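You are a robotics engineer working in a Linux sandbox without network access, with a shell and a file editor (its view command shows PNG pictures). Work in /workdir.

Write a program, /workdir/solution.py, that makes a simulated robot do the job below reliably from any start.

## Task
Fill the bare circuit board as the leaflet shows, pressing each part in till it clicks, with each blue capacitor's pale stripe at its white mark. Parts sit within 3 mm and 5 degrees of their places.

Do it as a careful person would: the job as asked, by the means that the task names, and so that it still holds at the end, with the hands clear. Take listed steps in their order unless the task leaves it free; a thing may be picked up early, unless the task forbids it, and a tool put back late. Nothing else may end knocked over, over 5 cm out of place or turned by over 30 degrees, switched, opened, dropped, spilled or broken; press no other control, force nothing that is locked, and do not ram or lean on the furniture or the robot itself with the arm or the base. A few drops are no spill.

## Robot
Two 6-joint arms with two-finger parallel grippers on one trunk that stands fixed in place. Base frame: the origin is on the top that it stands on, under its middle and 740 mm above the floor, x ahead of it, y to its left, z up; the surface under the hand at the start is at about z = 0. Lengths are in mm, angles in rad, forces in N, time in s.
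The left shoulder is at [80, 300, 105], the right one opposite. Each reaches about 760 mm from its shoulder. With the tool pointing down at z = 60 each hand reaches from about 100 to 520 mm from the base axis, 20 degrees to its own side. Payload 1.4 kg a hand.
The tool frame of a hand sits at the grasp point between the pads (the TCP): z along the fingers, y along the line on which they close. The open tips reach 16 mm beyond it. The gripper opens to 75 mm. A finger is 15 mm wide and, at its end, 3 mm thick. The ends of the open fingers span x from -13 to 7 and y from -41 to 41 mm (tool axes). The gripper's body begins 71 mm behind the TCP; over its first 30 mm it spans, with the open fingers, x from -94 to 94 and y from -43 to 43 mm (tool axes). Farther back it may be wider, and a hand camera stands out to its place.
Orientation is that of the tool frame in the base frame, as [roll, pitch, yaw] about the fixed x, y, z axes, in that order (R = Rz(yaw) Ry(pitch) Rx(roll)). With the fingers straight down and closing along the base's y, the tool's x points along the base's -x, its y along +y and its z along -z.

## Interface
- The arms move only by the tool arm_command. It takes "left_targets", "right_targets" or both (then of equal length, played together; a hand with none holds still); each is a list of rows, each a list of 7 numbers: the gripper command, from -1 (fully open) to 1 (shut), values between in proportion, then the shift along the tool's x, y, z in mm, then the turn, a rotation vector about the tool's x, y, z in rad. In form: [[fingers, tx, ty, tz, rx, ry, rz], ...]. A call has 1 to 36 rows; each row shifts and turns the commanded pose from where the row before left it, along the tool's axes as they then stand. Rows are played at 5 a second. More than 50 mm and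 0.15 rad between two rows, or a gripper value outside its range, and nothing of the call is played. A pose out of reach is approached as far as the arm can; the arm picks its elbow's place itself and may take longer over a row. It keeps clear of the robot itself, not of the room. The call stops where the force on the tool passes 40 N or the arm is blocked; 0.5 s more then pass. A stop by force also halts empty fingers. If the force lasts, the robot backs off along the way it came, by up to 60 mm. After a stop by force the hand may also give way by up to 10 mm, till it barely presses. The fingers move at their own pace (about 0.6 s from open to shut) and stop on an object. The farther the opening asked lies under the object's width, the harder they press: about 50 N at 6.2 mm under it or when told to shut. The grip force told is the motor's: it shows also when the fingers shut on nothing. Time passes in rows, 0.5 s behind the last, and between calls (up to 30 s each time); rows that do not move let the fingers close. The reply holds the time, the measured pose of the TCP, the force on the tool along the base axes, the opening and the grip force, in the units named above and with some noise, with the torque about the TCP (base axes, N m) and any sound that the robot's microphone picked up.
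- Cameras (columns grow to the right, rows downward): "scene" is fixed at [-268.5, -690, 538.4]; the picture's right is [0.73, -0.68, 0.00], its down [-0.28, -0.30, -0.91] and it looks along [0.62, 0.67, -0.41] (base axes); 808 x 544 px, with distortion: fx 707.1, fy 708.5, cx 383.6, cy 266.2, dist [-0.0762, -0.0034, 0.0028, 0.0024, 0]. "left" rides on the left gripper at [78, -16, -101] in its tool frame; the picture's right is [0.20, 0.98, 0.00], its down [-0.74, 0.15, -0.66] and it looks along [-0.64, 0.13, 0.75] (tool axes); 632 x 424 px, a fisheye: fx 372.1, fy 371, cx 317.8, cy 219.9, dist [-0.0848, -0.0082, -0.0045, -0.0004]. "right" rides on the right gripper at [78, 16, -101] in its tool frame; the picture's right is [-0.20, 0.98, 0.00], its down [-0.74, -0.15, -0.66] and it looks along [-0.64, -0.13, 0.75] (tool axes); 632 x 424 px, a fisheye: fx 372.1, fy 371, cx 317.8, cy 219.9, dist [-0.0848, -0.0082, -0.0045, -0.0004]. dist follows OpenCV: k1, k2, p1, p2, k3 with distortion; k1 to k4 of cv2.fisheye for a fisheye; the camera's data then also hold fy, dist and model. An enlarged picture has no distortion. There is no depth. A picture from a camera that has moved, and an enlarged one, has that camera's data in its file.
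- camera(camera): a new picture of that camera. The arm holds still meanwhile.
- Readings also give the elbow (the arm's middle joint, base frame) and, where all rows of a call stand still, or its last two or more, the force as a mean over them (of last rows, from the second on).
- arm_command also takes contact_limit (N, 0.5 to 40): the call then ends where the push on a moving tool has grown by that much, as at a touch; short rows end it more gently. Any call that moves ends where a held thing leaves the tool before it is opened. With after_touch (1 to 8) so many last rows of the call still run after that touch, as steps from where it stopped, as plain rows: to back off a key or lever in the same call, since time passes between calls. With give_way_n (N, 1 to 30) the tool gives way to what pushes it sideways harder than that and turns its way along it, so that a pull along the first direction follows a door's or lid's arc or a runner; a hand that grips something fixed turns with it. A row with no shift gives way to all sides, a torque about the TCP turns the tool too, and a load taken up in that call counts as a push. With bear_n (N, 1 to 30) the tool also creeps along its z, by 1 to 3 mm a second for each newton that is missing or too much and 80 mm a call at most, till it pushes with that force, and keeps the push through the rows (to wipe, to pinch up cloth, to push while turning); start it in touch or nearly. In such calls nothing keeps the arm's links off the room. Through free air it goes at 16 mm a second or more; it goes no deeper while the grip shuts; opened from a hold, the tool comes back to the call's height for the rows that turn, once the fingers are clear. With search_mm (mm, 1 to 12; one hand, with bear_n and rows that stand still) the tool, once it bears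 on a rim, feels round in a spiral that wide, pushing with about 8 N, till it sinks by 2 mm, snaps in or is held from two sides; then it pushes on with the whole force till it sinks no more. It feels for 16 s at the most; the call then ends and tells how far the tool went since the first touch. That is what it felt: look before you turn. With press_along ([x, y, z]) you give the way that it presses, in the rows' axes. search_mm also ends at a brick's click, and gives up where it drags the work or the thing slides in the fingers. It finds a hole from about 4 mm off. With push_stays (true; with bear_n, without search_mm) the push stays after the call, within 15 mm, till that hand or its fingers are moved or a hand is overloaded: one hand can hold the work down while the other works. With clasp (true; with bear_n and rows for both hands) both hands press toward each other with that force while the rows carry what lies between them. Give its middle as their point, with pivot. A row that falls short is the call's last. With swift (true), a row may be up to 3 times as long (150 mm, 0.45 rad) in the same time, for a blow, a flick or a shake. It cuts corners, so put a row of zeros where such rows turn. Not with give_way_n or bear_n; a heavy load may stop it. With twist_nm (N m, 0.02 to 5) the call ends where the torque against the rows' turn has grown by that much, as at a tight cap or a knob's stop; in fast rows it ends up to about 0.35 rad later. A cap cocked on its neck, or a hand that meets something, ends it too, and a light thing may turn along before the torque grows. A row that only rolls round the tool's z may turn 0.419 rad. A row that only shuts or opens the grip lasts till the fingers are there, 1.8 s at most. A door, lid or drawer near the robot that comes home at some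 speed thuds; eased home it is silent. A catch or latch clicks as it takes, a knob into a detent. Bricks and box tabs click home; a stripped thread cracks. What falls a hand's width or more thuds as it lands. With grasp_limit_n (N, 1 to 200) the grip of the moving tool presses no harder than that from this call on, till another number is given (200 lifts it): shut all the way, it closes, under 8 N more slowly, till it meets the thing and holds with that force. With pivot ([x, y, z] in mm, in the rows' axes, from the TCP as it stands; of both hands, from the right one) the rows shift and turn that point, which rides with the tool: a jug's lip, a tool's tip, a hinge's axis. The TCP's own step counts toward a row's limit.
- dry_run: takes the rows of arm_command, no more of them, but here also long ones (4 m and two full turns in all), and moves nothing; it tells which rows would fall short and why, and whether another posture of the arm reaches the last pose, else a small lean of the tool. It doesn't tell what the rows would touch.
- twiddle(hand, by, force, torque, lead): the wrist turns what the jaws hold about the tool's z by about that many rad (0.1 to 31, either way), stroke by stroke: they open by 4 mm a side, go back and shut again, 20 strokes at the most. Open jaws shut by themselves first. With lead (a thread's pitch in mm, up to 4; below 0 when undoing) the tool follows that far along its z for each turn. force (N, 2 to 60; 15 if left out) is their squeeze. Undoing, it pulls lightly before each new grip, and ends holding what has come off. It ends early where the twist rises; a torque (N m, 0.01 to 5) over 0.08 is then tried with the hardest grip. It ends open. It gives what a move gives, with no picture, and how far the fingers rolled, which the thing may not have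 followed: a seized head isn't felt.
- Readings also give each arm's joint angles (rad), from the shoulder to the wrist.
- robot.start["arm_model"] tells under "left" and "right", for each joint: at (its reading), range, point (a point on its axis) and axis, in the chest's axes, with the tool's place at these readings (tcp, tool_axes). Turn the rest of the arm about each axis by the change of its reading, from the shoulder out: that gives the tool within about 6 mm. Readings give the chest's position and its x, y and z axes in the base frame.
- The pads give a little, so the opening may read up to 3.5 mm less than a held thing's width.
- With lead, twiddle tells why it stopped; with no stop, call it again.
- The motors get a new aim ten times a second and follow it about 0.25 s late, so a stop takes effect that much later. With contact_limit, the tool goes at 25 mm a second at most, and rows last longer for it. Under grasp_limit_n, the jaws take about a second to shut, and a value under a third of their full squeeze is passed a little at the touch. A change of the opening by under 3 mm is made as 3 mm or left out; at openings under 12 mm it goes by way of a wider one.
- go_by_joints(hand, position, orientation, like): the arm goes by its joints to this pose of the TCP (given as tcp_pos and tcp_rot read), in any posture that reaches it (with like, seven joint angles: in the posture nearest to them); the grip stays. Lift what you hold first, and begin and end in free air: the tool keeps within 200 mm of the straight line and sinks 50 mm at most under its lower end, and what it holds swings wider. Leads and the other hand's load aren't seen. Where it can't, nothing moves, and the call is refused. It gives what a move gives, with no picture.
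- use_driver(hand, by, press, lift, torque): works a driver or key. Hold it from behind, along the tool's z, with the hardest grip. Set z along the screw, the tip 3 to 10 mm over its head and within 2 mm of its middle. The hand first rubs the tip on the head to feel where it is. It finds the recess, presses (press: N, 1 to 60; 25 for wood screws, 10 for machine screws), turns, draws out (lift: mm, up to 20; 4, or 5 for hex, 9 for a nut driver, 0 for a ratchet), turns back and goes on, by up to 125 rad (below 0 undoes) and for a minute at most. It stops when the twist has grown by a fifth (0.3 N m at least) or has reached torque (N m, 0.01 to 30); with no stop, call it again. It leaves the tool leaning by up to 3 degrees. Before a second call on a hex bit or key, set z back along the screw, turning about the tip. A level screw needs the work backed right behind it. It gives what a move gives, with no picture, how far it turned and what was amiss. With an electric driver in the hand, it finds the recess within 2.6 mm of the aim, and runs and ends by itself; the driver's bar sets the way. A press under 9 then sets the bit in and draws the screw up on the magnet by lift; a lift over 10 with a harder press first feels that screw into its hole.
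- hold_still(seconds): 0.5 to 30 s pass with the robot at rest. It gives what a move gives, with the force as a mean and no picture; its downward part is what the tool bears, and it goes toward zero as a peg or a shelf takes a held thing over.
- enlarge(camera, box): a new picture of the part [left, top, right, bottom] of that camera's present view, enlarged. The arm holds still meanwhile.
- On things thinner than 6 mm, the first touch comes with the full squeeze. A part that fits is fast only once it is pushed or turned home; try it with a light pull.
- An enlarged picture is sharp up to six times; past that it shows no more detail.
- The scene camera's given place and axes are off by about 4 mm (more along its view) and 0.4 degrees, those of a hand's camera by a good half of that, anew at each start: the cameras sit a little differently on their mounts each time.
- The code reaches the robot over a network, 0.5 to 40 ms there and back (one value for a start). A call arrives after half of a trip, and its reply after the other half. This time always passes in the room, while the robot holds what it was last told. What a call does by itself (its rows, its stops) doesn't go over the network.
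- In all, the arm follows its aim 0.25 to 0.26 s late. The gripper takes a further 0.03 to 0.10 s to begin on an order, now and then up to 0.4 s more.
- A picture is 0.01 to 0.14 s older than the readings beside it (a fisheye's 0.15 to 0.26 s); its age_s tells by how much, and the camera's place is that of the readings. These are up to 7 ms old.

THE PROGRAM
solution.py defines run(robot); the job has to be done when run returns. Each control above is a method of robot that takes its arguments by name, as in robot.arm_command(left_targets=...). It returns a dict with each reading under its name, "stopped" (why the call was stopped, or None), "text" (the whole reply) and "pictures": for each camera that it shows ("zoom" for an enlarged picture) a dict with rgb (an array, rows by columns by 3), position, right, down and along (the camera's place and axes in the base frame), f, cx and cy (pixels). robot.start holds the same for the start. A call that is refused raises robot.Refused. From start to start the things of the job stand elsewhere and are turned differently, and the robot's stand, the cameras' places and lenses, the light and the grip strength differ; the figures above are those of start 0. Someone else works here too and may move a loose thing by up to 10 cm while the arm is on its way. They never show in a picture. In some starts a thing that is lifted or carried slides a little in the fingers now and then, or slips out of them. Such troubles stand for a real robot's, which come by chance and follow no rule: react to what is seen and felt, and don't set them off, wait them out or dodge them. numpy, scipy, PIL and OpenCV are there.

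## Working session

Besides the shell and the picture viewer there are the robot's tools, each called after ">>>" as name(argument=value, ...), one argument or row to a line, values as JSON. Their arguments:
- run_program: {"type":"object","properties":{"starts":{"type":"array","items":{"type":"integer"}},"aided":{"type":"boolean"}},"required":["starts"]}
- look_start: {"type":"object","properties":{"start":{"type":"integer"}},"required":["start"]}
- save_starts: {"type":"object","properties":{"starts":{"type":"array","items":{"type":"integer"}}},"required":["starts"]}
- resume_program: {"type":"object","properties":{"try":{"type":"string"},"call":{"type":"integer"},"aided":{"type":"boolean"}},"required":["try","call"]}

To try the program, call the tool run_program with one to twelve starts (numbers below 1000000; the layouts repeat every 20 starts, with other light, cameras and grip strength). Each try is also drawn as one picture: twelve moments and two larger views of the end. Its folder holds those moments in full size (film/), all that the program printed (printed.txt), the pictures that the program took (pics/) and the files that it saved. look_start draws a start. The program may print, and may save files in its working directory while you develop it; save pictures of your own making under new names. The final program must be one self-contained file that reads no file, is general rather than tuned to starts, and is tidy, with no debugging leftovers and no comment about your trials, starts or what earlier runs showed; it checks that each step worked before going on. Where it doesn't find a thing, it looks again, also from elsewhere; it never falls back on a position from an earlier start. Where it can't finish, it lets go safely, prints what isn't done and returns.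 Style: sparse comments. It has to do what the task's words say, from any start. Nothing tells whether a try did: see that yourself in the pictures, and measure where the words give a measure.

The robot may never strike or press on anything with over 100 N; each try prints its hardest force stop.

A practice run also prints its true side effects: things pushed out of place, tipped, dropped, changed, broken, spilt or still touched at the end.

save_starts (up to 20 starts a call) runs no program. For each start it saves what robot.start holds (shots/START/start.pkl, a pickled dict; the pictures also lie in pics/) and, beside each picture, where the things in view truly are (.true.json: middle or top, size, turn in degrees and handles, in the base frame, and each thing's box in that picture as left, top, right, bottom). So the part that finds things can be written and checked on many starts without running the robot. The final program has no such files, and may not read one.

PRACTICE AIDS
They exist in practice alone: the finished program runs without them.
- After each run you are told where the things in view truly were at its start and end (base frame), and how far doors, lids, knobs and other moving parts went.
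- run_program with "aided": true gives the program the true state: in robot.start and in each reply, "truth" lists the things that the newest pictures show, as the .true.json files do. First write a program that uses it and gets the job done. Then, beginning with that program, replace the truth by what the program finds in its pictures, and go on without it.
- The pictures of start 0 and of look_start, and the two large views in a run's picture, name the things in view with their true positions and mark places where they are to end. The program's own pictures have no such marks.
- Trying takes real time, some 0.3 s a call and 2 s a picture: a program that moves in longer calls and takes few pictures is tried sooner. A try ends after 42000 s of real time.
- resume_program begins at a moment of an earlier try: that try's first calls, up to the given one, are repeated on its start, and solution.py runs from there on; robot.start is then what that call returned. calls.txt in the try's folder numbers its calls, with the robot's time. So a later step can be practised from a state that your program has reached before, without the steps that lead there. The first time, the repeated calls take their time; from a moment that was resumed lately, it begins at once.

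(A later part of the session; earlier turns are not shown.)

```bash
cd /workdir; cat src/i_hands.py
```

```text
# ---------------------------------------------------------------- handling a part

DETOUR = 2 * (STICTION + BACKLASH) + .005
PECK_DEPTH = 5.
PRESSES = (6, 11, 16, 21, 26, 30, 34)
FLEX = np.array([0, .8, .8, 5.5, 6, 0]) * 1e-6 * STIFFNESS


def sureness(T, lengths, angle):
    """Information on a pose, from its spreads along the axes of T."""
    out = np.eye(6) / angle ** 2
    out[:3, :3] = T[:3, :3] / np.square(lengths) @ T[:3, :3].T
    return out


def feet(kind):
    """The points of a part that have to find their places on the board."""
    return np.array([(0, y, 5.) for y in (-15, 15)]) if kind is FUSE else np.c_[kind.pins, np.full(len(kind.pins), -PIN)]


class Misfit:
    """How far a part's feet are above and beside their places, for the nearest pose that fills the same place as the goal."""

    def __init__(self, kind, T, goal):
        if kind is FUSE:
            roll = (inv(goal) @ T)[:3, :3]
            goal = goal @ about(kind.middle, [0, 0, 0, 0, np.arctan2(roll[X, Z] - roll[Z, X], roll[X, X] + roll[Z, Z]), 0])
        offsets = apply(T, feet(kind)) - apply(goal, feet(kind))
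        self.goal, self.angle = goal, angle_between(T, goal)
        self.height, self.aside = offsets[:, Z].mean(), norm(offsets[:, :2]).max()
        depth = PIN + 1.2 * (kind is FUSE) - offsets[:, Z].max()
        self.in_line = self.angle < .07 and self.aside < .8 and depth > -2.4
        self.entered = depth > .15 and self.aside < 1 or depth > 1 + (kind is FUSE) and self.aside < 2.5


class Hands(Planner):
    def zoom(self, arm, part, T, margin=12.):
        return arm.look(apply(T, part.kind.middle), part.kind.body.radius + margin)

    def track(self, part, T, views, spread, held=False):
        """The part's fit in these views, from where it should be; None if it isn't there."""
        kind, scene = part.kind, self.things(part)
        clues = [Clues(view, scene, apply(T, kind.middle)) for view in views]
        fit = follow_up(kind, T, clues, scene, spread)
        return fit if fit.edges > .3 and (held or fit.edges > .4 and fit.quality > .5) else None

    def way_out(self, arm, T, length=STAND_OFF):
        """Joint positions along the roomiest of some straight ways from a tool pose into free air."""
        scene = self.obstacles(arm)
        paths = [arm.away(T, length * unit(up * UP - (1 - up) * T[:3, Z])) for up in (1, .5, 0)]
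        paths = [np.array(path) for path in paths if len(path) > 1]
        return max(paths, key=lambda path: (arm.gap(path[1:], scene, 5) + 3).sum(), default=np.zeros((0, 6)))

    def withdraw(self, arm):
        path = self.way_out(arm, arm.tool)
        if len(path):
            arm.follow(path[1:])

    def come_down(self, arm, T):
        path = self.way_out(arm, T)
        if not len(path):
            raise Setback(f'the {arm.name} arm has no way down')
        arm.travel(path[-1], self.obstacles(arm))
        arm.follow(path[-2::-1])

    def let_go(self, arm, wider=5.):
        arm.load = None
        arm.set_opening(max(arm.width + 1 + wider, 12))

    def forget(self, part, near):
        self.loose = [other for other in self.loose if other is not part]
        self.last_seen = near * (1, 1, 0)

    def spread_fingers(self, part, grip):
        """The opening, and the shift along it, that leave each finger the most room between the part and other things."""
        gaps, tool, best = np.arange(.5, 6.1, .5), part.T @ grip.G, []
        for side in (1, -1):
            points = apply(tool, (FINGER_POINTS + np.multiply.outer(grip.width / 2 + gaps, [[0, 1, 0]])) * (1, side, 1))
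            room = clearance(self.things(part), points + 2 * UP, 0, 2.5)
            best.append(gaps[np.argmax(np.minimum(gaps, room) + .05 * gaps)])
        return min(grip.width + sum(best), OPEN), (best[0] - best[1]) / 2

    def close_on(self, arm, part, T, grip, aside=0.):
        """From the stand-off, bring the open fingers round the part at pose T and shut them."""
        goal = T @ grip.G @ shift(y=aside)
        clear = min(TIP + 3 - apply(inv(grip.G), part.kind.bulk.corners)[:, Z].min(), STAND_OFF)
        for back in (clear, 0):
            arm.glide(goal @ shift(z=-back))
            miss = arm.settle(goal @ shift(z=-back), 10 * UP)
        if miss < 2.5:
            arm.set_opening(0)
        if miss >= 2.5 or abs(arm.width + 1 - grip.width) > 2.5:
            arm.set_opening(max(arm.width + 4, grip.width + 6))
            arm.glide(goal @ shift(z=-STAND_OFF))
            raise Setback(f'the {arm.name} hand did not get hold of the {part.kind.name}')

    def note_grip(self, arm, part, T):
        part.grip = inv(arm.tool) @ T
        part.hold.G = inv(part.grip)[None]

    def take_on(self, arm, part, grip):
        self.loose = [other for other in self.loose if other is not part]
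        arm.load, arm.other.load, part.hold = part, None, grip[None]
        part.hold.cost = np.zeros(1)
        self.note_grip(arm, part, arm.tool @ inv(grip.G))

    def check_grip(self, arm):
        """See how the part sits in the fingers."""
        part = arm.load
        view = self.zoom(arm, part, arm.tool @ part.grip)
        T = arm.tool @ part.grip
        fit = self.track(part, T, [view], sureness(arm.tool, (1.2, .6, 1.2), .05), True)
        if fit:
            self.note_grip(arm, part, fit.each[0])
        return fit

    def pick(self, arm, part, grip):
        self.park(arm.other)
        arm.opening, aside = self.spread_fingers(part, grip)
        arm.travel(arm.joints_for(part.T @ grip.G @ shift(y=aside, z=-STAND_OFF)), self.obstacles(arm))
        fit = self.track(part, part.T, [self.zoom(arm, part, part.T)], sureness(np.eye(4), (2.5, 2.5, 1), .06))
        if not fit or not same_pose(part.kind, fit.each[0], part.T, 9, .2 if fit.edges > .5 else .08):
            self.forget(part, part.middle)
            raise Setback(f'the {part.kind.name} is not where it was')
        try:
            self.close_on(arm, part, fit.each[0], grip, aside)
        except Setback:
            self.mishaps.append((arm, part.T @ grip.G))
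            self.forget(part, part.middle)
            raise
        self.take_on(arm, part, grip)
        self.withdraw(arm)
        self.check_grip(arm)

    def hand_over(self, part, leg):
        giver, taker, grip = leg.giver, leg.taker, leg.second
        self.park(taker)
        giver.travel(giver.joints_for(leg.meeting @ inv(part.grip)), self.obstacles(giver))
        taker.opening = min(grip.width + 8, OPEN)
        taker.travel(taker.joints_for(giver.tool @ part.grip @ grip.G @ shift(z=-STAND_OFF)), self.obstacles(taker))
        before = part.grip
        views = [self.zoom(arm, part, giver.tool @ part.grip, 16) for arm in (taker, giver)]
        views[0].sureness = np.linalg.inv(np.linalg.inv(views[0].sureness) + np.diag(np.repeat([1.5, .008], 3) ** 2))
        fit = self.track(part, giver.tool @ part.grip, views, sureness(giver.tool, (1.2, .6, 1.2), .05), True)
        if not fit:
            raise Setback(f'the {part.kind.name} was not seen in the {giver.name} hand')
        self.note_grip(giver, part, fit.each[1])
        rooms = [hands_apart(giver, Grips(inv(held)[None], part.hold.width, *[None] * 3), taker, grip[None], 8)[0, 0]
                 for held in (before, part.grip)]
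        if not same_pose(part.kind, before, part.grip, 6, .25) or rooms[1] < min(rooms[0] - .7, 1):
            raise Setback(f'the {part.kind.name} has shifted in the fingers')
        self.close_on(taker, part, fit.each[0], grip)
        self.let_go(giver, 8)
        self.take_on(taker, part, grip)
        giver.glide(giver.tool @ shift(z=-STAND_OFF - 6))
        self.check_grip(taker)
        self.park(giver)

    def put_down(self, arm, part, goal):
        self.park(arm.other)
        T = goal @ inv(part.grip)
        self.come_down(arm, shift(z=5) @ T)
        arm.settle(shift(z=5) @ T, within=1.5)
        arm.glide(shift(z=-1.5) @ T)
        part.T = arm.tool @ part.grip
        part.T[Z, 3] = goal[Z, 3]
        self.loose.append(part)
        self.let_go(arm, 8)
        self.withdraw(arm)
        fit = self.track(part, part.T, [self.zoom(arm, part, part.T)], sureness(np.eye(4), (2.5, 2.5, .5), .08))
        if not fit or unlikely(part.kind, fit.T, self.things(part)) > 1:
            self.forget(part, part.middle)
        else:
            part.T = resting(part.kind, fit.T, self.things(part))

    def fix_of(self, arm):
        """The motion that takes the arm's camera from where it is reckoned to be to where its picture shows it."""
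        return self.sight(arm, unsure=True).T @ inv(arm.tool @ arm.lens())

    def watch(self, arm, part, goal, fixes):
        """Bring the other arm's camera to where it sees the part over its place, from across the holder's view."""
        kind, watcher = part.kind, arm.other
        centre = apply(goal, kind.middle / 2) + 6 * UP
        down, near = arm.joints_for(shift(z=[0, 1]) @ goal @ inv(part.grip))
        up = down + (PIN + 15) * (near - down)
        pressed = np.array([up, down, down + PRESSES[2] * pressing(down, apply(part.grip, feet(kind).mean(0)))])
        qs, cameras = watcher.outlooks(centre, (170, 350), (14, 55), 24000)
        eyes, own = cameras[:, :3, 3], unit((arm.tool @ arm.lens())[:3, 3] - centre)
        rays = unit(eyes - centre)
        cost = 2 * (rays @ own) ** 2 + (1 + (kind is CHOKE)) * (unit(rays[:, :2]) @ unit(own[:2])) ** 2 + norm(eyes - centre) / 400
        order = np.argsort(cost)[:4000]
        order = order[watcher.gap(qs[order], self.obstacles(watcher) + arm.bodies(up)[-3:], 18) >= 18][:900]
        order = order[watcher.body_gap(qs[order], [body for q in pressed for body in arm.bodies(q)]) > 10]
        order = [i for i in order[::len(order) // 250 + 1] if arm.body_gap(pressed, watcher.bodies(qs[i])).min() > 10]
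        scene = self.things() + arm.bodies()
        telling = kind.points[(kind.points[:, Z] < 4) | (kind is not CHOKE)]
        telling = apply(shift(z=PIN) @ goal, np.concatenate([telling[::len(telling) // 25], *[feet(kind)] * 3]))
        around = circle(kind.size[:2].max() / 2 + 8, BOARD_TOP + 1, *goal[:2, 3], 16)
        order.sort(key=lambda i: cost[i] - 3 * in_sight(scene, eyes[i], telling).mean() - in_sight(scene, eyes[i], around).mean())
        with contextlib.suppress(Setback):
            if self.visit(watcher, qs[order], 18) is not None:
                fixes[watcher] = self.fix_of(watcher)

    def dismiss(self, watcher, fixes):
        fixes.pop(watcher, None)
        with contextlib.suppress(Setback):
            self.park(watcher)

    def gauge(self, arm, part, goal, fixes):
        """The held part's fit over the board; fixes keeps what each camera's pose had to be corrected by."""
        views = []
        for each, fix in fixes.items():
            view = each.look(apply(inv(fix) @ goal, part.kind.middle / 2) + 5 * UP, part.kind.body.radius + 26)
            told, view.T = view.T, fix @ view.T
            if not self.anchor(view):
                view.sureness = view.sureness / 9
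            fixes[each] = view.T @ inv(told)
            views.append(view)
        return self.track(part, fixes[arm] @ arm.tool @ part.grip, views, sureness(arm.tool, (1.2, .8, 1.2), .05), True)

    def peck(self, arm, aim, height):
        """Rise, and come down on the aim with every joint turning the same way each time."""
        lift = arm.joints_for(shift(z=1) @ arm.tool_at(aim)) - aim
        sides = np.where(np.abs(lift) > 3e-4, np.sign(lift), (1, -1, -1, 1, 1, 1))
        top = aim + sides * np.maximum(DETOUR - 9 * np.abs(lift), 0)
        top = top + lift * (18 - arm.tool_at(top)[Z, 3] + arm.tool_at(aim)[Z, 3])
        rise = [arm.q + mm * lift for mm in (0, 4, 9, 13)] if height < PIN + 3 else []
        arm.play(rise + [top, top] + [aim + mm * lift for mm in (18, 17, 14, 11, 9, 7.2, 5.4, 4, 2.7, 1.6, .7, 0, 0)])

    def press(self, arm, part, miss, fixes, clicks):
        """Push straight down, harder and harder, till the part clicks; tells whether its pins were in their holes."""
        tool, base, trim, entered = arm.tool, arm.q, np.zeros(6), miss.entered
        foot = apply(part.grip, feet(part.kind).mean(0))
        push = pressing(base, foot)
        with contextlib.suppress(Setback):
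            for force in PRESSES:
                if force == PRESSES[2]:
                    self.dismiss(arm.other, fixes)
                aim = base + force * push + trim
                arm.play([*np.linspace(arm.aim, aim, 6)[1:], aim])
                if arm.clicks > clicks:
                    break
                flex = force * push * FLEX
                bent = arm.tool_at(arm.q - flex)
                if force == PRESSES[1] and not entered:
                    fit = self.gauge(arm, part, miss.goal, {**fixes, arm: fixes[arm] @ bent @ inv(arm.tool)})
                    entered = fit and Misfit(part.kind, fit.T, miss.goal).entered
                    if not entered:
                        break
                sunk = np.clip(apply(tool, foot) - apply(bent, foot), 0, 7)[Z]
                base = arm.joints_for(shift(z=-sunk) @ tool) + flex
                trim[3:] += .7 * (base - arm.q)[3:]
        arm.play([*np.linspace(arm.aim, arm.q + 2 * push, 8)[1:], arm.q])
        return entered

    def drive_home(self, arm, part, goal, fixes):
        """Set the part down lightly, see by how much it misses, and try again till it can be pressed in."""
        kind, clicks, pecks, forced, fit = part.kind, arm.clicks, 0, 0, None
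        aim = arm.joints_for(inv(fixes[arm]) @ shift(z=PIN + 1) @ goal @ inv(part.grip))
        self.peck(arm, aim, PIN + 9)
        while pecks < 12:
            fit = self.gauge(arm, part, goal, fixes) or forced and fit
            if not fit:
                raise Setback(f'the {kind.name} was not seen over its place')
            self.note_grip(arm, part, inv(fixes[arm]) @ fit.each[0])
            miss, landed, tool = Misfit(kind, fit.T, goal), arm.q, arm.tool
            goal = miss.goal
            if miss.entered and forced:
                if forced > 2 and miss.height < .5 or forced > 5:
                    return fit.T, miss.height < .5
                # A part that is held askew jams; let go for a moment, it settles into its holes.
                arm.set_opening(max(arm.width + 6, 12))
                arm.set_opening(0)
            scatter = .06 * max(pecks - 4, 0)
            if miss.entered or miss.in_line and not forced or arm.clicks > clicks:
                entered = self.press(arm, part, miss, fixes, clicks)
                if arm.clicks > clicks:
                    return goal, True
                if entered:
                    forced += 1
                    self.watch(arm, part, goal, fixes)
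                    continue
                scatter = .5
            if miss.angle > .4 or not len(self.holds(arm, part, goal, part.hold, True, 2)):
                raise Setback(f'the {kind.name} has shifted in the fingers')
            motion = shift(*RANDOM.normal(0, scatter, 2), miss.height) @ goal @ inv(fit.T)
            aim = aim + (arm.joints_for(motion @ tool) - landed) * (1 if pecks < 2 else .75)
            above = Misfit(kind, arm.tool_at(aim) @ inv(tool) @ fit.T, goal).height
            aim = arm.joints_for(shift(z=(PIN - PECK_DEPTH if miss.aside < 6 else PIN + 1) - above) @ arm.tool_at(aim))
            self.peck(arm, aim, miss.height)
            pecks, forced = pecks + 1, 0
        self.mishaps.append((arm, arm.tool))
        raise Setback(f'the {kind.name} did not go into its place')

    def insert(self, arm, part, leg):
        self.park(arm.other)
        self.come_down(arm, shift(z=PIN + 10) @ leg.goal @ inv(part.grip))
        fixes = {arm: self.fix_of(arm)}
        self.watch(arm, part, leg.goal, fixes)
        part.T, part.fast = self.drive_home(arm, part, leg.goal, fixes)
        part.place = leg.place
        self.seated.append(part)
        self.let_go(arm)
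        self.dismiss(arm.other, fixes)
        self.withdraw(arm)
```

```bash
cd /workdir; cat src/e_arm.py; cat src/j_job.py
```

```text
# ---------------------------------------------------------------- the arms

OPEN = 75.
STRETCHED = .8
SAG = np.array([0, .8, -.7, 5.5, 6, 0]) * 1e-3
BACKLASH = np.array([2.3, .25, .25, .25, .5, .5]) * 1e-3
STICTION = np.array([3.5, 5, 7, 7, 4, 4]) * 1e-3
# The errors of an arm: its joints' offsets, its camera's mount, the controller's own correction, its sag, and its foot's place.
ERROR_SPREAD = np.r_[[.04] * 6, [2.5] * 3, [.005] * 3, 2, 3, 4, .01, .02, .015, [5e-4] * 3, 2e-3, 3e-3, 1e-3, 150, 150]
UNMODELLED = np.diag(np.repeat([.35, .0013], 3) ** 2)
ROOM = Body([lathe([(60, 0), (60, 75)], 'other', sides=10), box(60, 60, (0, 700), 'other'),
             box((780, 900), 2000, (0, 900), 'other'), box((0, 900), (580, 900), (0, 220), 'other')])


class Setback(Exception):
    """A step did not work out; the job looks again and goes on from what it then finds."""


class Balked(Setback):
    """The robot would not go on, to keep clear of itself."""


def weight_torques(q):
    upper = q[..., 1]
    fore = upper + q[..., 2] - np.pi / 2
    hand = fore + q[..., 3] - np.pi / 2
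    wrist = -(.87 + .88 * np.cos(q[..., 4])) * np.sin(hand)
    elbow = wrist + 5.4 * np.cos(fore) + 1.6 * np.sin(fore)
    return np.stack([0 * upper, elbow + 9.1 * np.sin(upper), elbow, wrist, -.6 * np.sin(q[..., 4]) * np.cos(hand), 0 * upper], -1)


def between(A, B, step=20., swing=.1):
    """Poses along the straight line from A to B, without A."""
    spin = log6(inv(A) @ B)[3:]
    count = int(max(1, np.ceil(norm(B[:3, 3] - A[:3, 3]) / step), np.ceil(norm(spin) / swing)))
    share = np.arange(1, count + 1)[:, None] / count
    poses = A @ exp6(share * np.r_[0, 0, 0, spin])
    poses[:, :3, 3] = A[:3, 3] + share * (B[:3, 3] - A[:3, 3])
    return poses


def densify(path, step=40., swing=.135):
    """Joint positions along a path, without its start, close enough together to be rows."""
    if slack(np.array(path)).min() < -.15:
        raise Setback('an arm cannot go that way')
    out = []
    for a, b in zip(path, path[1:]):
        poses = forward(np.linspace(a, b, 13))
        count = np.ceil(12 * max(norm(np.diff(poses[:, :3, 3], axis=0)).max() / step,
                                 angle_between(poses[1:], poses[:-1]).max() / swing, 1e-3))
        out += list(np.linspace(a, b, int(count) + 1)[1:])
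    return np.array(out)


def told_pose(picture):
    return pose(Rotation.from_matrix(np.array([picture[k] for k in ('right', 'down', 'along')]).T).as_matrix(), picture['position'])


def finger_pairs(opening, count=None):
    """Points on both fingers in the tool's frame, for each opening."""
    points = FINGER_POINTS[:count] + np.multiply.outer(opening, [[0, .5, 0]])
    return np.concatenate([points, points * (1, -1, 1)], -2)


class Arm:
    """One arm: its readings, its calibration against the board, its moves and its camera."""

    def __init__(self, robot, name):
        self.robot, self.name, self.side, self.other = robot, name, SIDE[name], None
        self.foot = pose(position=np.array(robot.start['chest position']) + (60, 300 * self.side, 0))
        self.base = shift(-380) @ self.foot
        self.errors, self.doubt, self.sightings = 0 * ERROR_SPREAD, np.diag(ERROR_SPREAD ** 2), []
        self.motors = self.q = None
        self.note(robot.start)
        self.aim, self.command, self.adrift, self.trail = self.q, forward(self.q), False, []
        self.opening, self.load, self.clicks = OPEN, None, 0
        self.home = np.array([.12 * self.side, -.05, 1.45, 1., 0, 0])
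        picture = robot.start['pictures'][name]
        self.mount = inv(self.foot @ forward(self.q)) @ told_pose(picture)
        self.palm, self.palm_balls = palm(self.mount)
        self.wide, self.gain = View(picture), np.ones(3)

    def note(self, reply):
        j = self.joints = reply[self.name + '_joint angles']
        q = np.array([-self.side * j[0], j[1], j[3], j[4], self.side * (j[5] - np.pi / 2), self.side * j[6]])
        miss = reply[self.name + '_tcp_pos'] - (self.foot @ forward(q))[:3, 3]
        self.turn_motors(q + np.linalg.pinv(jacobian(q)[:3]) @ miss)
        self.width, self.force = reply[self.name + '_width'], np.array(reply[self.name + '_contact_force'])

    def turn_motors(self, motors):
        """The links trail the motors by their backlash."""
        self.motors, self.q = motors, motors if self.q is None else np.clip(self.q, motors - BACKLASH, motors + BACKLASH)

    @property
    def parked(self):
        return np.abs(self.aim - self.home).max() < .02

    # -- where things truly are

    def true_joints(self, q, errors):
        """The controller makes up for the offsets by one motion of the tool, as far as a small change of the joints gives it."""
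        change = joint_rates(q, errors[..., 12:18] + (errors[..., 2:3] + errors[..., 3:4]) * (232, 0, 0, 0, 0, 0))
        q = q + change / np.maximum(np.abs(change).max(-1, keepdims=True) / .15, 1)
        torques = weight_torques(q)
        return q + errors[..., :6] + (SAG + errors[..., 18:24]) * torques + 1.3e-3 * np.tanh(10 * torques) * (0, 0, 0, 1, 1, 0)

    @property
    def stand(self):
        return shift(*self.errors[24:]) @ self.base

    def tool_at(self, q):
        return self.stand @ forward(self.true_joints(q, self.errors))

    @property
    def tool(self):
        return self.tool_at(self.q)

    def lens(self, errors=None):
        errors = self.errors if errors is None else errors
        return pose(position=errors[..., 6:9]) @ self.mount @ exp6(errors[..., 6:12] * [0, 0, 0, 1, 1, 1])

    def joints_for(self, T):
        true = backward(inv(self.stand) @ T)
        q = true - self.errors[:6]
        for _ in range(5):
            q = q + true - self.true_joints(q, self.errors)
        return q

    def camera_slopes(self, q):
        """The camera's poses at these joint readings, and how each calibration error moves them."""
        errors = self.errors + 1e-5 * np.eye(len(self.errors) + 1, len(self.errors), -1)
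        cameras = shift(*errors[:, 24:].T) @ self.base @ forward(self.true_joints(q[:, None], errors)) @ self.lens(errors)
        return cameras[:, 0], np.swapaxes(twist_at(cameras[:, :1, :3, 3], cameras[:, 1:] @ inv(cameras[:, :1])), 1, 2) / 1e-5

    def learn(self, view, information):
        """Fit the joint offsets, the stand and the camera's mount to all the camera poses seen so far."""
        self.sightings.append((view.q, view.T, information @ np.linalg.inv(np.eye(6) + UNMODELLED @ information)))
        q, seen, weights = map(np.array, zip(*self.sightings))
        trust = np.ones(len(q))
        for step in range(4):
            cameras, slopes = self.camera_slopes(q)
            miss = twist_at(cameras[:, :3, 3], seen @ inv(cameras))
            if step > 1:
                trust = 1 / (1 + np.einsum('ni,nij,nj->n', miss, weights, miss) / 25)
            weighted = np.swapaxes(slopes, 1, 2) @ weights * trust[:, None, None]
            self.doubt = np.linalg.inv((weighted @ slopes).sum(0) + np.diag(ERROR_SPREAD ** -2))
            self.errors = self.errors + self.doubt @ ((weighted @ miss[..., None]).sum(0)[:, 0] - self.errors / ERROR_SPREAD ** 2)

    # -- what the arm takes up

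    def hand_bodies(self, T, opening):
        return [(FINGERS[s], T @ shift(y=s * opening / 2)) for s in (1, -1)] + [(self.palm, T)]

    def bodies(self, q=None, opening=None):
        *links, tool = (self.stand @ T for T in link_frames(self.true_joints(self.q if q is None else q, self.errors)))
        links[0] = links[0] @ shift(-20)
        return list(zip(LINKS, links)) + self.hand_bodies(tool, self.width if opening is None else opening)

    def carried(self):
        return [(self.load.kind.body, self.tool @ self.load.grip)] if self.load else []

    def hand_balls(self, opening):
        return np.concatenate([finger_pairs(opening), self.palm_balls[:, :3]]), np.r_[np.zeros(2 * len(FINGER_POINTS)), self.palm_balls[:, 3]]

    def body_gap(self, q, scene, most=15.):
        """Room that the links have in the scene, and that the hand has from its own arm."""
        frames = link_frames(self.true_joints(q, self.errors))
        balls = np.concatenate([apply(self.stand @ T, points) for T, points in zip(frames, LINK_BALLS)], -2)
        gap = clearance(scene, balls, 52, most)
        points, radii = self.hand_balls(40)
        for body, T in zip(LINKS[:2], (frames[0] @ shift(-20), frames[1])):
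            gap = np.minimum(gap, clearance([(body, np.eye(4))], apply(inv(T) @ frames[-1], points[::3]), radii[::3] + 10, most))
        return gap

    def gap(self, q, scene, most=15., as_now=True):
        points, radii = self.hand_balls(max(self.opening, self.width) if as_now else 40)
        if self.load and as_now:
            extra = apply(self.load.grip, self.load.kind.points)
            points, radii = np.concatenate([points, extra]), np.r_[radii, np.zeros(len(extra))]
        return np.minimum(clearance(scene, apply(self.tool_at(q), points), radii, most), self.body_gap(q, scene, most))

    # -- moving

    def play(self, qs, **options):
        """Send joint positions as rows."""
        qs = densify([self.aim, *np.clip(qs, LOW + .002, HIGH - .002)], 46, .142)
        for at in range(0, len(qs), 36):
            chunk, rows, command = qs[at:at + 36], [], self.command
            for T in forward(chunk):
                # The controller rounds each row, so the next row makes up for it.
                step = log6(inv(command) @ T)
                rows.append([1 - 2 * self.opening / OPEN, *step[:3].round(1).tolist(), *step[3:].round(4).tolist()])
                command = command @ exp6(rows[-1][1:])
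            reply = self.robot.arm_command(**{self.name + '_targets': rows}, **options)
            short = re.search(r'out of reach\D*(\d*)', reply['text'])
            for q in chunk[:-1] if not (reply['stopped'] or short) else []:
                self.turn_motors(np.clip(self.motors, q - 2 * STICTION, q + 2 * STICTION))
            self.note(reply)
            self.other.note(reply)
            passed, self.aim, self.command = [self.aim, *chunk], chunk[-1], command
            self.clicks += any(word in line for line in reply['text'].splitlines() if 'heard' in line for word in ('snap', 'click'))
            if reply['stopped'] or short:
                row = 0 if reply['stopped'] else min(int(short[1] or 0), len(chunk))
                way = np.linspace(*passed[row - 1:row + 1], 20) if row else [self.motors]
                self.aim = min(way, key=lambda q: norm(q - self.motors))
                self.command, self.adrift = forward(self.aim), True
                raise (Setback(f"the {self.name} arm stopped: {reply['stopped']}") if reply['stopped'] else
                       Balked(f'the {self.name} arm could not reach'))

    def reset_command(self):
        """After a stop the commanded pose is known only roughly; this sets it outright."""
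        T = self.foot @ self.command
        try:
            self.note(self.robot.go_by_joints(hand=self.name, position=T[:3, 3].tolist(), like=list(self.joints),
                                              orientation=Rotation.from_matrix(T[:3, :3]).as_euler('xyz').tolist()))
            self.adrift = False
        except self.robot.Refused:
            pass

    def follow(self, path, step=40.):
        qs = list(densify([self.aim, *path], step))
        last = [self.aim, *qs][-2]
        self.play(qs[:-1] + [.35 * last + .65 * qs[-1], .08 * last + .92 * qs[-1], qs[-1], qs[-1]])

    def glide(self, T, step=8.):
        """Go in a straight line, with the command ahead of each joint by its friction."""
        path = self.joints_for(between(self.tool, T, step))
        if slack(path).min() < -.02:
            raise Setback(f'the {self.name} arm cannot go that way')
        self.follow(path + .8 * STICTION * np.clip((path[-1] - self.q) / .003, -1, 1))

    def away(self, T, move, pivot=np.zeros(3)):
        """Joint positions from a pose along a straight move; where the wrist runs out, the tool leans about the pivot."""
        pivot, path, least = apply(T, pivot), [], 0
        axis = unit(np.cross(pivot - self.stand[:3, 3], UP))
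        leaning = about(pivot, np.outer(np.radians(np.arange(0, 45, 2)), np.r_[0, 0, 0, axis])) @ T
        for step in np.linspace(0, move, int(norm(move) / 9) + 2):
            options = self.joints_for(pose(position=step) @ leaning[least:least + 5])
            good = np.flatnonzero(slack(options) > .02)
            if not len(good):
                break
            path.append(options[good[0]])
            least += good[0]
        return path

    def set_opening(self, opening):
        self.opening = float(np.clip(opening, 0, OPEN))
        self.play([self.aim] * 5)

    def route(self, goal, scene, margin=14.):
        """Joint positions to pass on a free way to the goal, or None."""
        ends = self.gap(np.array([self.q, goal]), scene, margin)

        def free(a, b):
            qs = densify([a, b], 14, .09)
            places = self.tool_at(qs)[:, :3, 3]
            allowed = [gap - 1 + .15 * norm(places - self.tool_at(q)[:3, 3]) for gap, q in zip(ends, (self.q, goal))]
            return (self.gap(qs, scene, margin) >= np.minimum(np.minimum(*allowed), margin - 1)).all()

        def raised(q):
            T = self.tool_at(q)
            options = [q, *self.joints_for(np.array([shift(z=50) @ T, T @ shift(z=-50)])),
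                       q - (0, .15, .05, 0, 0, 0), q - (0, .35, .15, 0, 0, 0), q - (0, .6, .1, 0, 0, 0)]
            return [o for o in options if slack(o) > 0 or o is q]

        def length(path):
            return norm(np.diff([self.q, *path], axis=0) * (1, 1, 1, .5, .4, .3)).sum()

        known = {}

        def passable(path):
            for a, b in zip([self.q, *path], path):
                key = a.tobytes() + b.tobytes()
                if key not in known:
                    known[key] = np.array_equal(a, b) or free(a, b)
                if not known[key]:
                    return False
            return True

        pairs = sorted(([a, b, goal] for a in raised(self.q) for b in raised(goal)), key=length)
        detours = (self.q + goal) / 2 + RANDOM.normal(0, 1, (200, 6)) * (.4, .4, .4, .4, .4, .6) - (0, .3, .1, 0, 0, 0)
        detours = detours[slack(detours) > .05]
        detours = detours[self.gap(detours, scene, margin) >= margin][:12]
        longer = sorted(([a, via, b, goal] for a, b, _ in pairs for via in detours), key=length)
        return next(filter(passable, pairs + [[*self.trail[-2::-1], goal]] + longer), None)

    def travel(self, goal, scene, path=None):
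        for berth in (20, 40, 60):
            path = path or self.route(goal, scene) or self.route(goal, scene, 8)
            if path is None:
                break
            try:
                self.trail = [self.q] + [q for q, before in zip(path, [None, *path]) if q is not before and q is not self.q]
                self.follow(self.trail[1:])
                return self.adrift and self.reset_command()
            except Balked:
                path = None
                scene = scene + [(body, pose(position=offset) @ T) for body, T in self.other.bodies()[2:]
                                 for offset in berth * np.vstack([np.eye(3), -np.eye(3)])]
        raise Setback(f'the {self.name} arm has no free way')

    def settle(self, T, point=np.zeros(3), within=.7):
        """Work against the joints' friction till a point of the tool is where the pose T has it."""
        goal, levers = self.joints_for(T), np.maximum(norm(jacobian(self.q, point)[:3].T), 60)
        for leeway in (1, 1, 1.2, 1.5, 1.8, 2.2, 2.6, 3):
            if norm(apply(self.tool, point) - apply(T, point)) < within * leeway and angle_between(self.tool, T) < .015 * leeway:
                break
            miss, ahead = goal - self.q, self.aim - self.q
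            push = np.sign(miss) * np.maximum(np.sign(miss) * ahead, .6 * STICTION) + .8 * miss
            self.play([self.q + np.where(np.abs(miss) * levers > .5 * within * leeway, np.clip(push, -.025, .025), .7 * ahead)] * 2)
        return norm(apply(self.tool, point) - apply(T, point))

    # -- looking

    def outlooks(self, targets, distance, elevation, count=4000):
        """Joint positions that show a target above the fingers, with the direction that each looks from."""
        around, up = RANDOM.uniform(0, 2 * np.pi, count), np.radians(RANDOM.uniform(*elevation, count))
        targets = np.atleast_2d(targets)[RANDOM.integers(len(np.atleast_2d(targets)), size=count)]
        cameras = (pose(position=targets) @ turn(Z, around) @ turn(Y, np.pi / 2 + up) @ shift(z=-RANDOM.uniform(*distance, count))
                   @ turn(Z, RANDOM.uniform(-np.pi, np.pi, count)) @ turn(Y, RANDOM.uniform(-.25, .25, count))
                   @ turn(X, -RANDOM.uniform(.28, .38, count)))
        q = self.joints_for(cameras @ inv(self.lens()))
        keep = (slack(q) > .08) & (q[:, 1] > -1) & (q[:, 2] > STRETCHED)
        return q[keep], cameras[keep]

    def look(self, point=None, radius=None):
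        """A wide picture, or an enlarged one of a ball."""
        if point is None:
            picture = self.robot.camera(camera=self.name)['pictures'][self.name]
        else:
            local = apply(inv(self.tool @ self.lens()), point)
            centre, half = self.wide.project_local(local), np.clip(self.wide.focus[0] * radius / norm(local), 40, 200)
            centre = np.clip(centre, half / 2, self.wide.size - half / 2)
            bounds = np.r_[np.maximum(centre - half, 0), np.minimum(centre + half, self.wide.size - 1)]
            picture = self.robot.enlarge(camera=self.name, box=[int(v) for v in bounds])['pictures']['zoom']
        self.turn_motors(backward(inv(self.foot) @ told_pose(picture) @ inv(self.mount)))
        view = View(picture, self.tool @ self.lens(), self.hand_bodies(inv(self.lens()), self.width)[:2] + [(RAILS, inv(self.lens()))],
                    self.bodies()[:2] + self.other.bodies())
        slopes = self.camera_slopes(self.q[None])[1][0]
        view.sureness = np.linalg.inv(slopes @ self.doubt @ slopes.T + 2 * UNMODELLED)
        view.name, view.gain, view.q = self.name, self.gain, self.q
        return view


# ---------------------------------------------------------------- the job

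EASES = (0, .7, 1.4)


class Job(Hands):
    def __init__(self, robot):
        super().__init__(robot)
        self.last_seen, self.in_the_way = None, None

    def begin(self):
        for arm in self.arms:
            if not arm.parked and not arm.sightings:
                arm.follow([arm.q - (0, .15, .05, 0, 0, 0)])
            arm.opening = 0
        for arm in self.arms:
            self.park(arm)
        self.survey()

    def open_places(self):
        return [place for place in LEAFLET if not any(part.place is place for part in self.seated)]

    @property
    def held(self):
        return [arm.load for arm in self.arms if arm.load]

    def look_round(self, centre, radius):
        area, views = SEARCH_AREA[self.within_reach(SEARCH_AREA) & (norm(SEARCH_AREA - centre) < radius)], []
        for arm in sorted(self.arms, key=lambda arm: arm.parked):
            mine = area[(area[:, Y] * arm.side > -30) | (radius < 150)]
            if len(mine) and (not views or radius >= 150):
                self.park(arm.other)
                arm.opening = 0
                views += self.scan(arm, mine)
        if views:
            self.search(views, area)

    def find_again(self):
        """Look for a part that has moved or fallen, in wider and wider circles."""
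        near, self.last_seen, count = self.last_seen, None, len(self.loose)
        for radius in (45, 130, 260):
            if len(self.loose) == count and self.missing():
                self.look_round(near, radius)

    def find(self, kind):
        """Look all over for a part; one that was taken for a like one is looked at anew."""
        alike = {other for _, kinds, _ in SIGNS if kind in kinds for other in kinds}
        for doubted in ((), alike):
            self.loose = [part for part in self.loose if part.kind not in doubted]
            self.look_round(np.zeros(3), np.inf)
            if any(part.kind is kind for part in self.loose):
                return
        raise Setback(f'no {kind.name} was found')

    def set_aside(self, part):
        """The next move that takes a part to a free spot."""
        for steady, ease in itertools.product((True, not self.held), EASES):
            leg = self.leg(part, self.starts(part, ease), self.rests(part, 60, steady), lambda arm: [], False, ease)
            if leg:
                break
        else:
            self.in_the_way = None
            raise Setback(f'there is no way to set the {part.kind.name} aside')
        if self.held:
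            self.in_the_way = None
            self.put_down(leg.giver, part, leg.goal)
        else:
            self.pick(leg.giver, part, leg.first)

    def neighbour(self, parts):
        """A loose part that may be keeping the hands off these."""
        gaps = {other: min(clearance([(other.kind.bulk, other.T)], apply(part.T, part.kind.points), 0, 50) for part in parts)
                for other in self.loose if other not in parts}
        return min((other for other, gap in gaps.items() if gap < 45), key=gaps.get, default=None)

    def step(self, places):
        """Do the next move towards filling one of these places, which are all for one kind of part."""
        kind = places[0][0]
        if self.last_seen is not None and not self.held:
            return self.find_again()
        strays = [part for part in self.held + self.loose if part is self.in_the_way or part.kind is not kind
                  and (part in self.held or (np.abs(part.middle[:2]) < (70, 100)).all())]
        if strays and (not self.held or strays[0] in self.held):
            return self.set_aside(strays[0])
        parts = self.held or [part for part in self.loose if part.kind is kind]
        if not parts:
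            return self.find(kind)
        for ease in EASES[len(self.held):]:
            leg, part = self.plan(parts, places, ease)
            if leg:
                break
        else:
            self.in_the_way = parts[0] if self.held else self.neighbour(parts)
            raise Setback(f'there is no way to handle the {kind.name}')
        if not self.held:
            self.pick(leg.giver, part, leg.first)
        elif leg.taker:
            self.hand_over(part, leg)
        elif leg.place:
            self.insert(leg.giver, part, leg)
        else:
            self.put_down(leg.giver, part, leg.goal)

    def recover(self):
        """Find out what each hand still holds, and bring the hands into free air."""
        for arm in sorted(self.arms, key=lambda arm: arm.load is not None):
            with contextlib.suppress(Setback):
                arm.set_opening(arm.opening)
                if arm.load and arm.width < arm.load.hold.width[0] - 6:
                    self.forget(arm.load, arm.tool[:3, 3])
                    arm.load = None
                if not arm.load and arm.width > arm.opening + 2:
                    self.let_go(arm, 8)
                for _ in range(2):
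                    if arm.gap(arm.q[None], self.obstacles(arm))[0] < 10:
                        self.withdraw(arm)
                if arm.load:
                    self.check_grip(arm)

    def attempt(self, action, *arguments):
        try:
            action(*arguments)
            return True
        except (Setback, ValueError, self.robot.Refused) as trouble:
            print(trouble)
            with contextlib.suppress(ValueError, self.robot.Refused):
                self.recover()
            return False

    def fill(self, kind):
        """Fill the open places of one kind, as long as that gets anywhere."""
        setbacks = steps = 0
        while setbacks < 9 and steps < 40 and (places := [place for place in self.open_places() if place[0] is kind]):
            done, steps = len(self.seated), steps + 1
            if not self.attempt(self.step, places):
                setbacks += 1
                if self.held and setbacks % 3 == 0:
                    self.in_the_way = self.held[0]
            if len(self.seated) > done:
                setbacks = steps = 0

    def work(self):
        if self.surveyed or any(self.attempt(self.begin) for _ in range(3)):
            for kind in KINDS * 2:
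                self.fill(kind)

    def finish(self):
        for _ in range(3):
            if self.held:
                self.attempt(self.set_aside, self.held[0])
        for arm in self.arms * 2:
            self.attempt(self.park, arm)
        for kind, x, y in self.open_places() + [part.place for part in self.seated if not part.fast]:
            print(f'Not done: the {kind.name} at ({x}, {y}) mm from the middle of the board.')


def run(robot):
    cv2.setNumThreads(1)
    job = Job(robot)
    job.work()
    job.finish()
```

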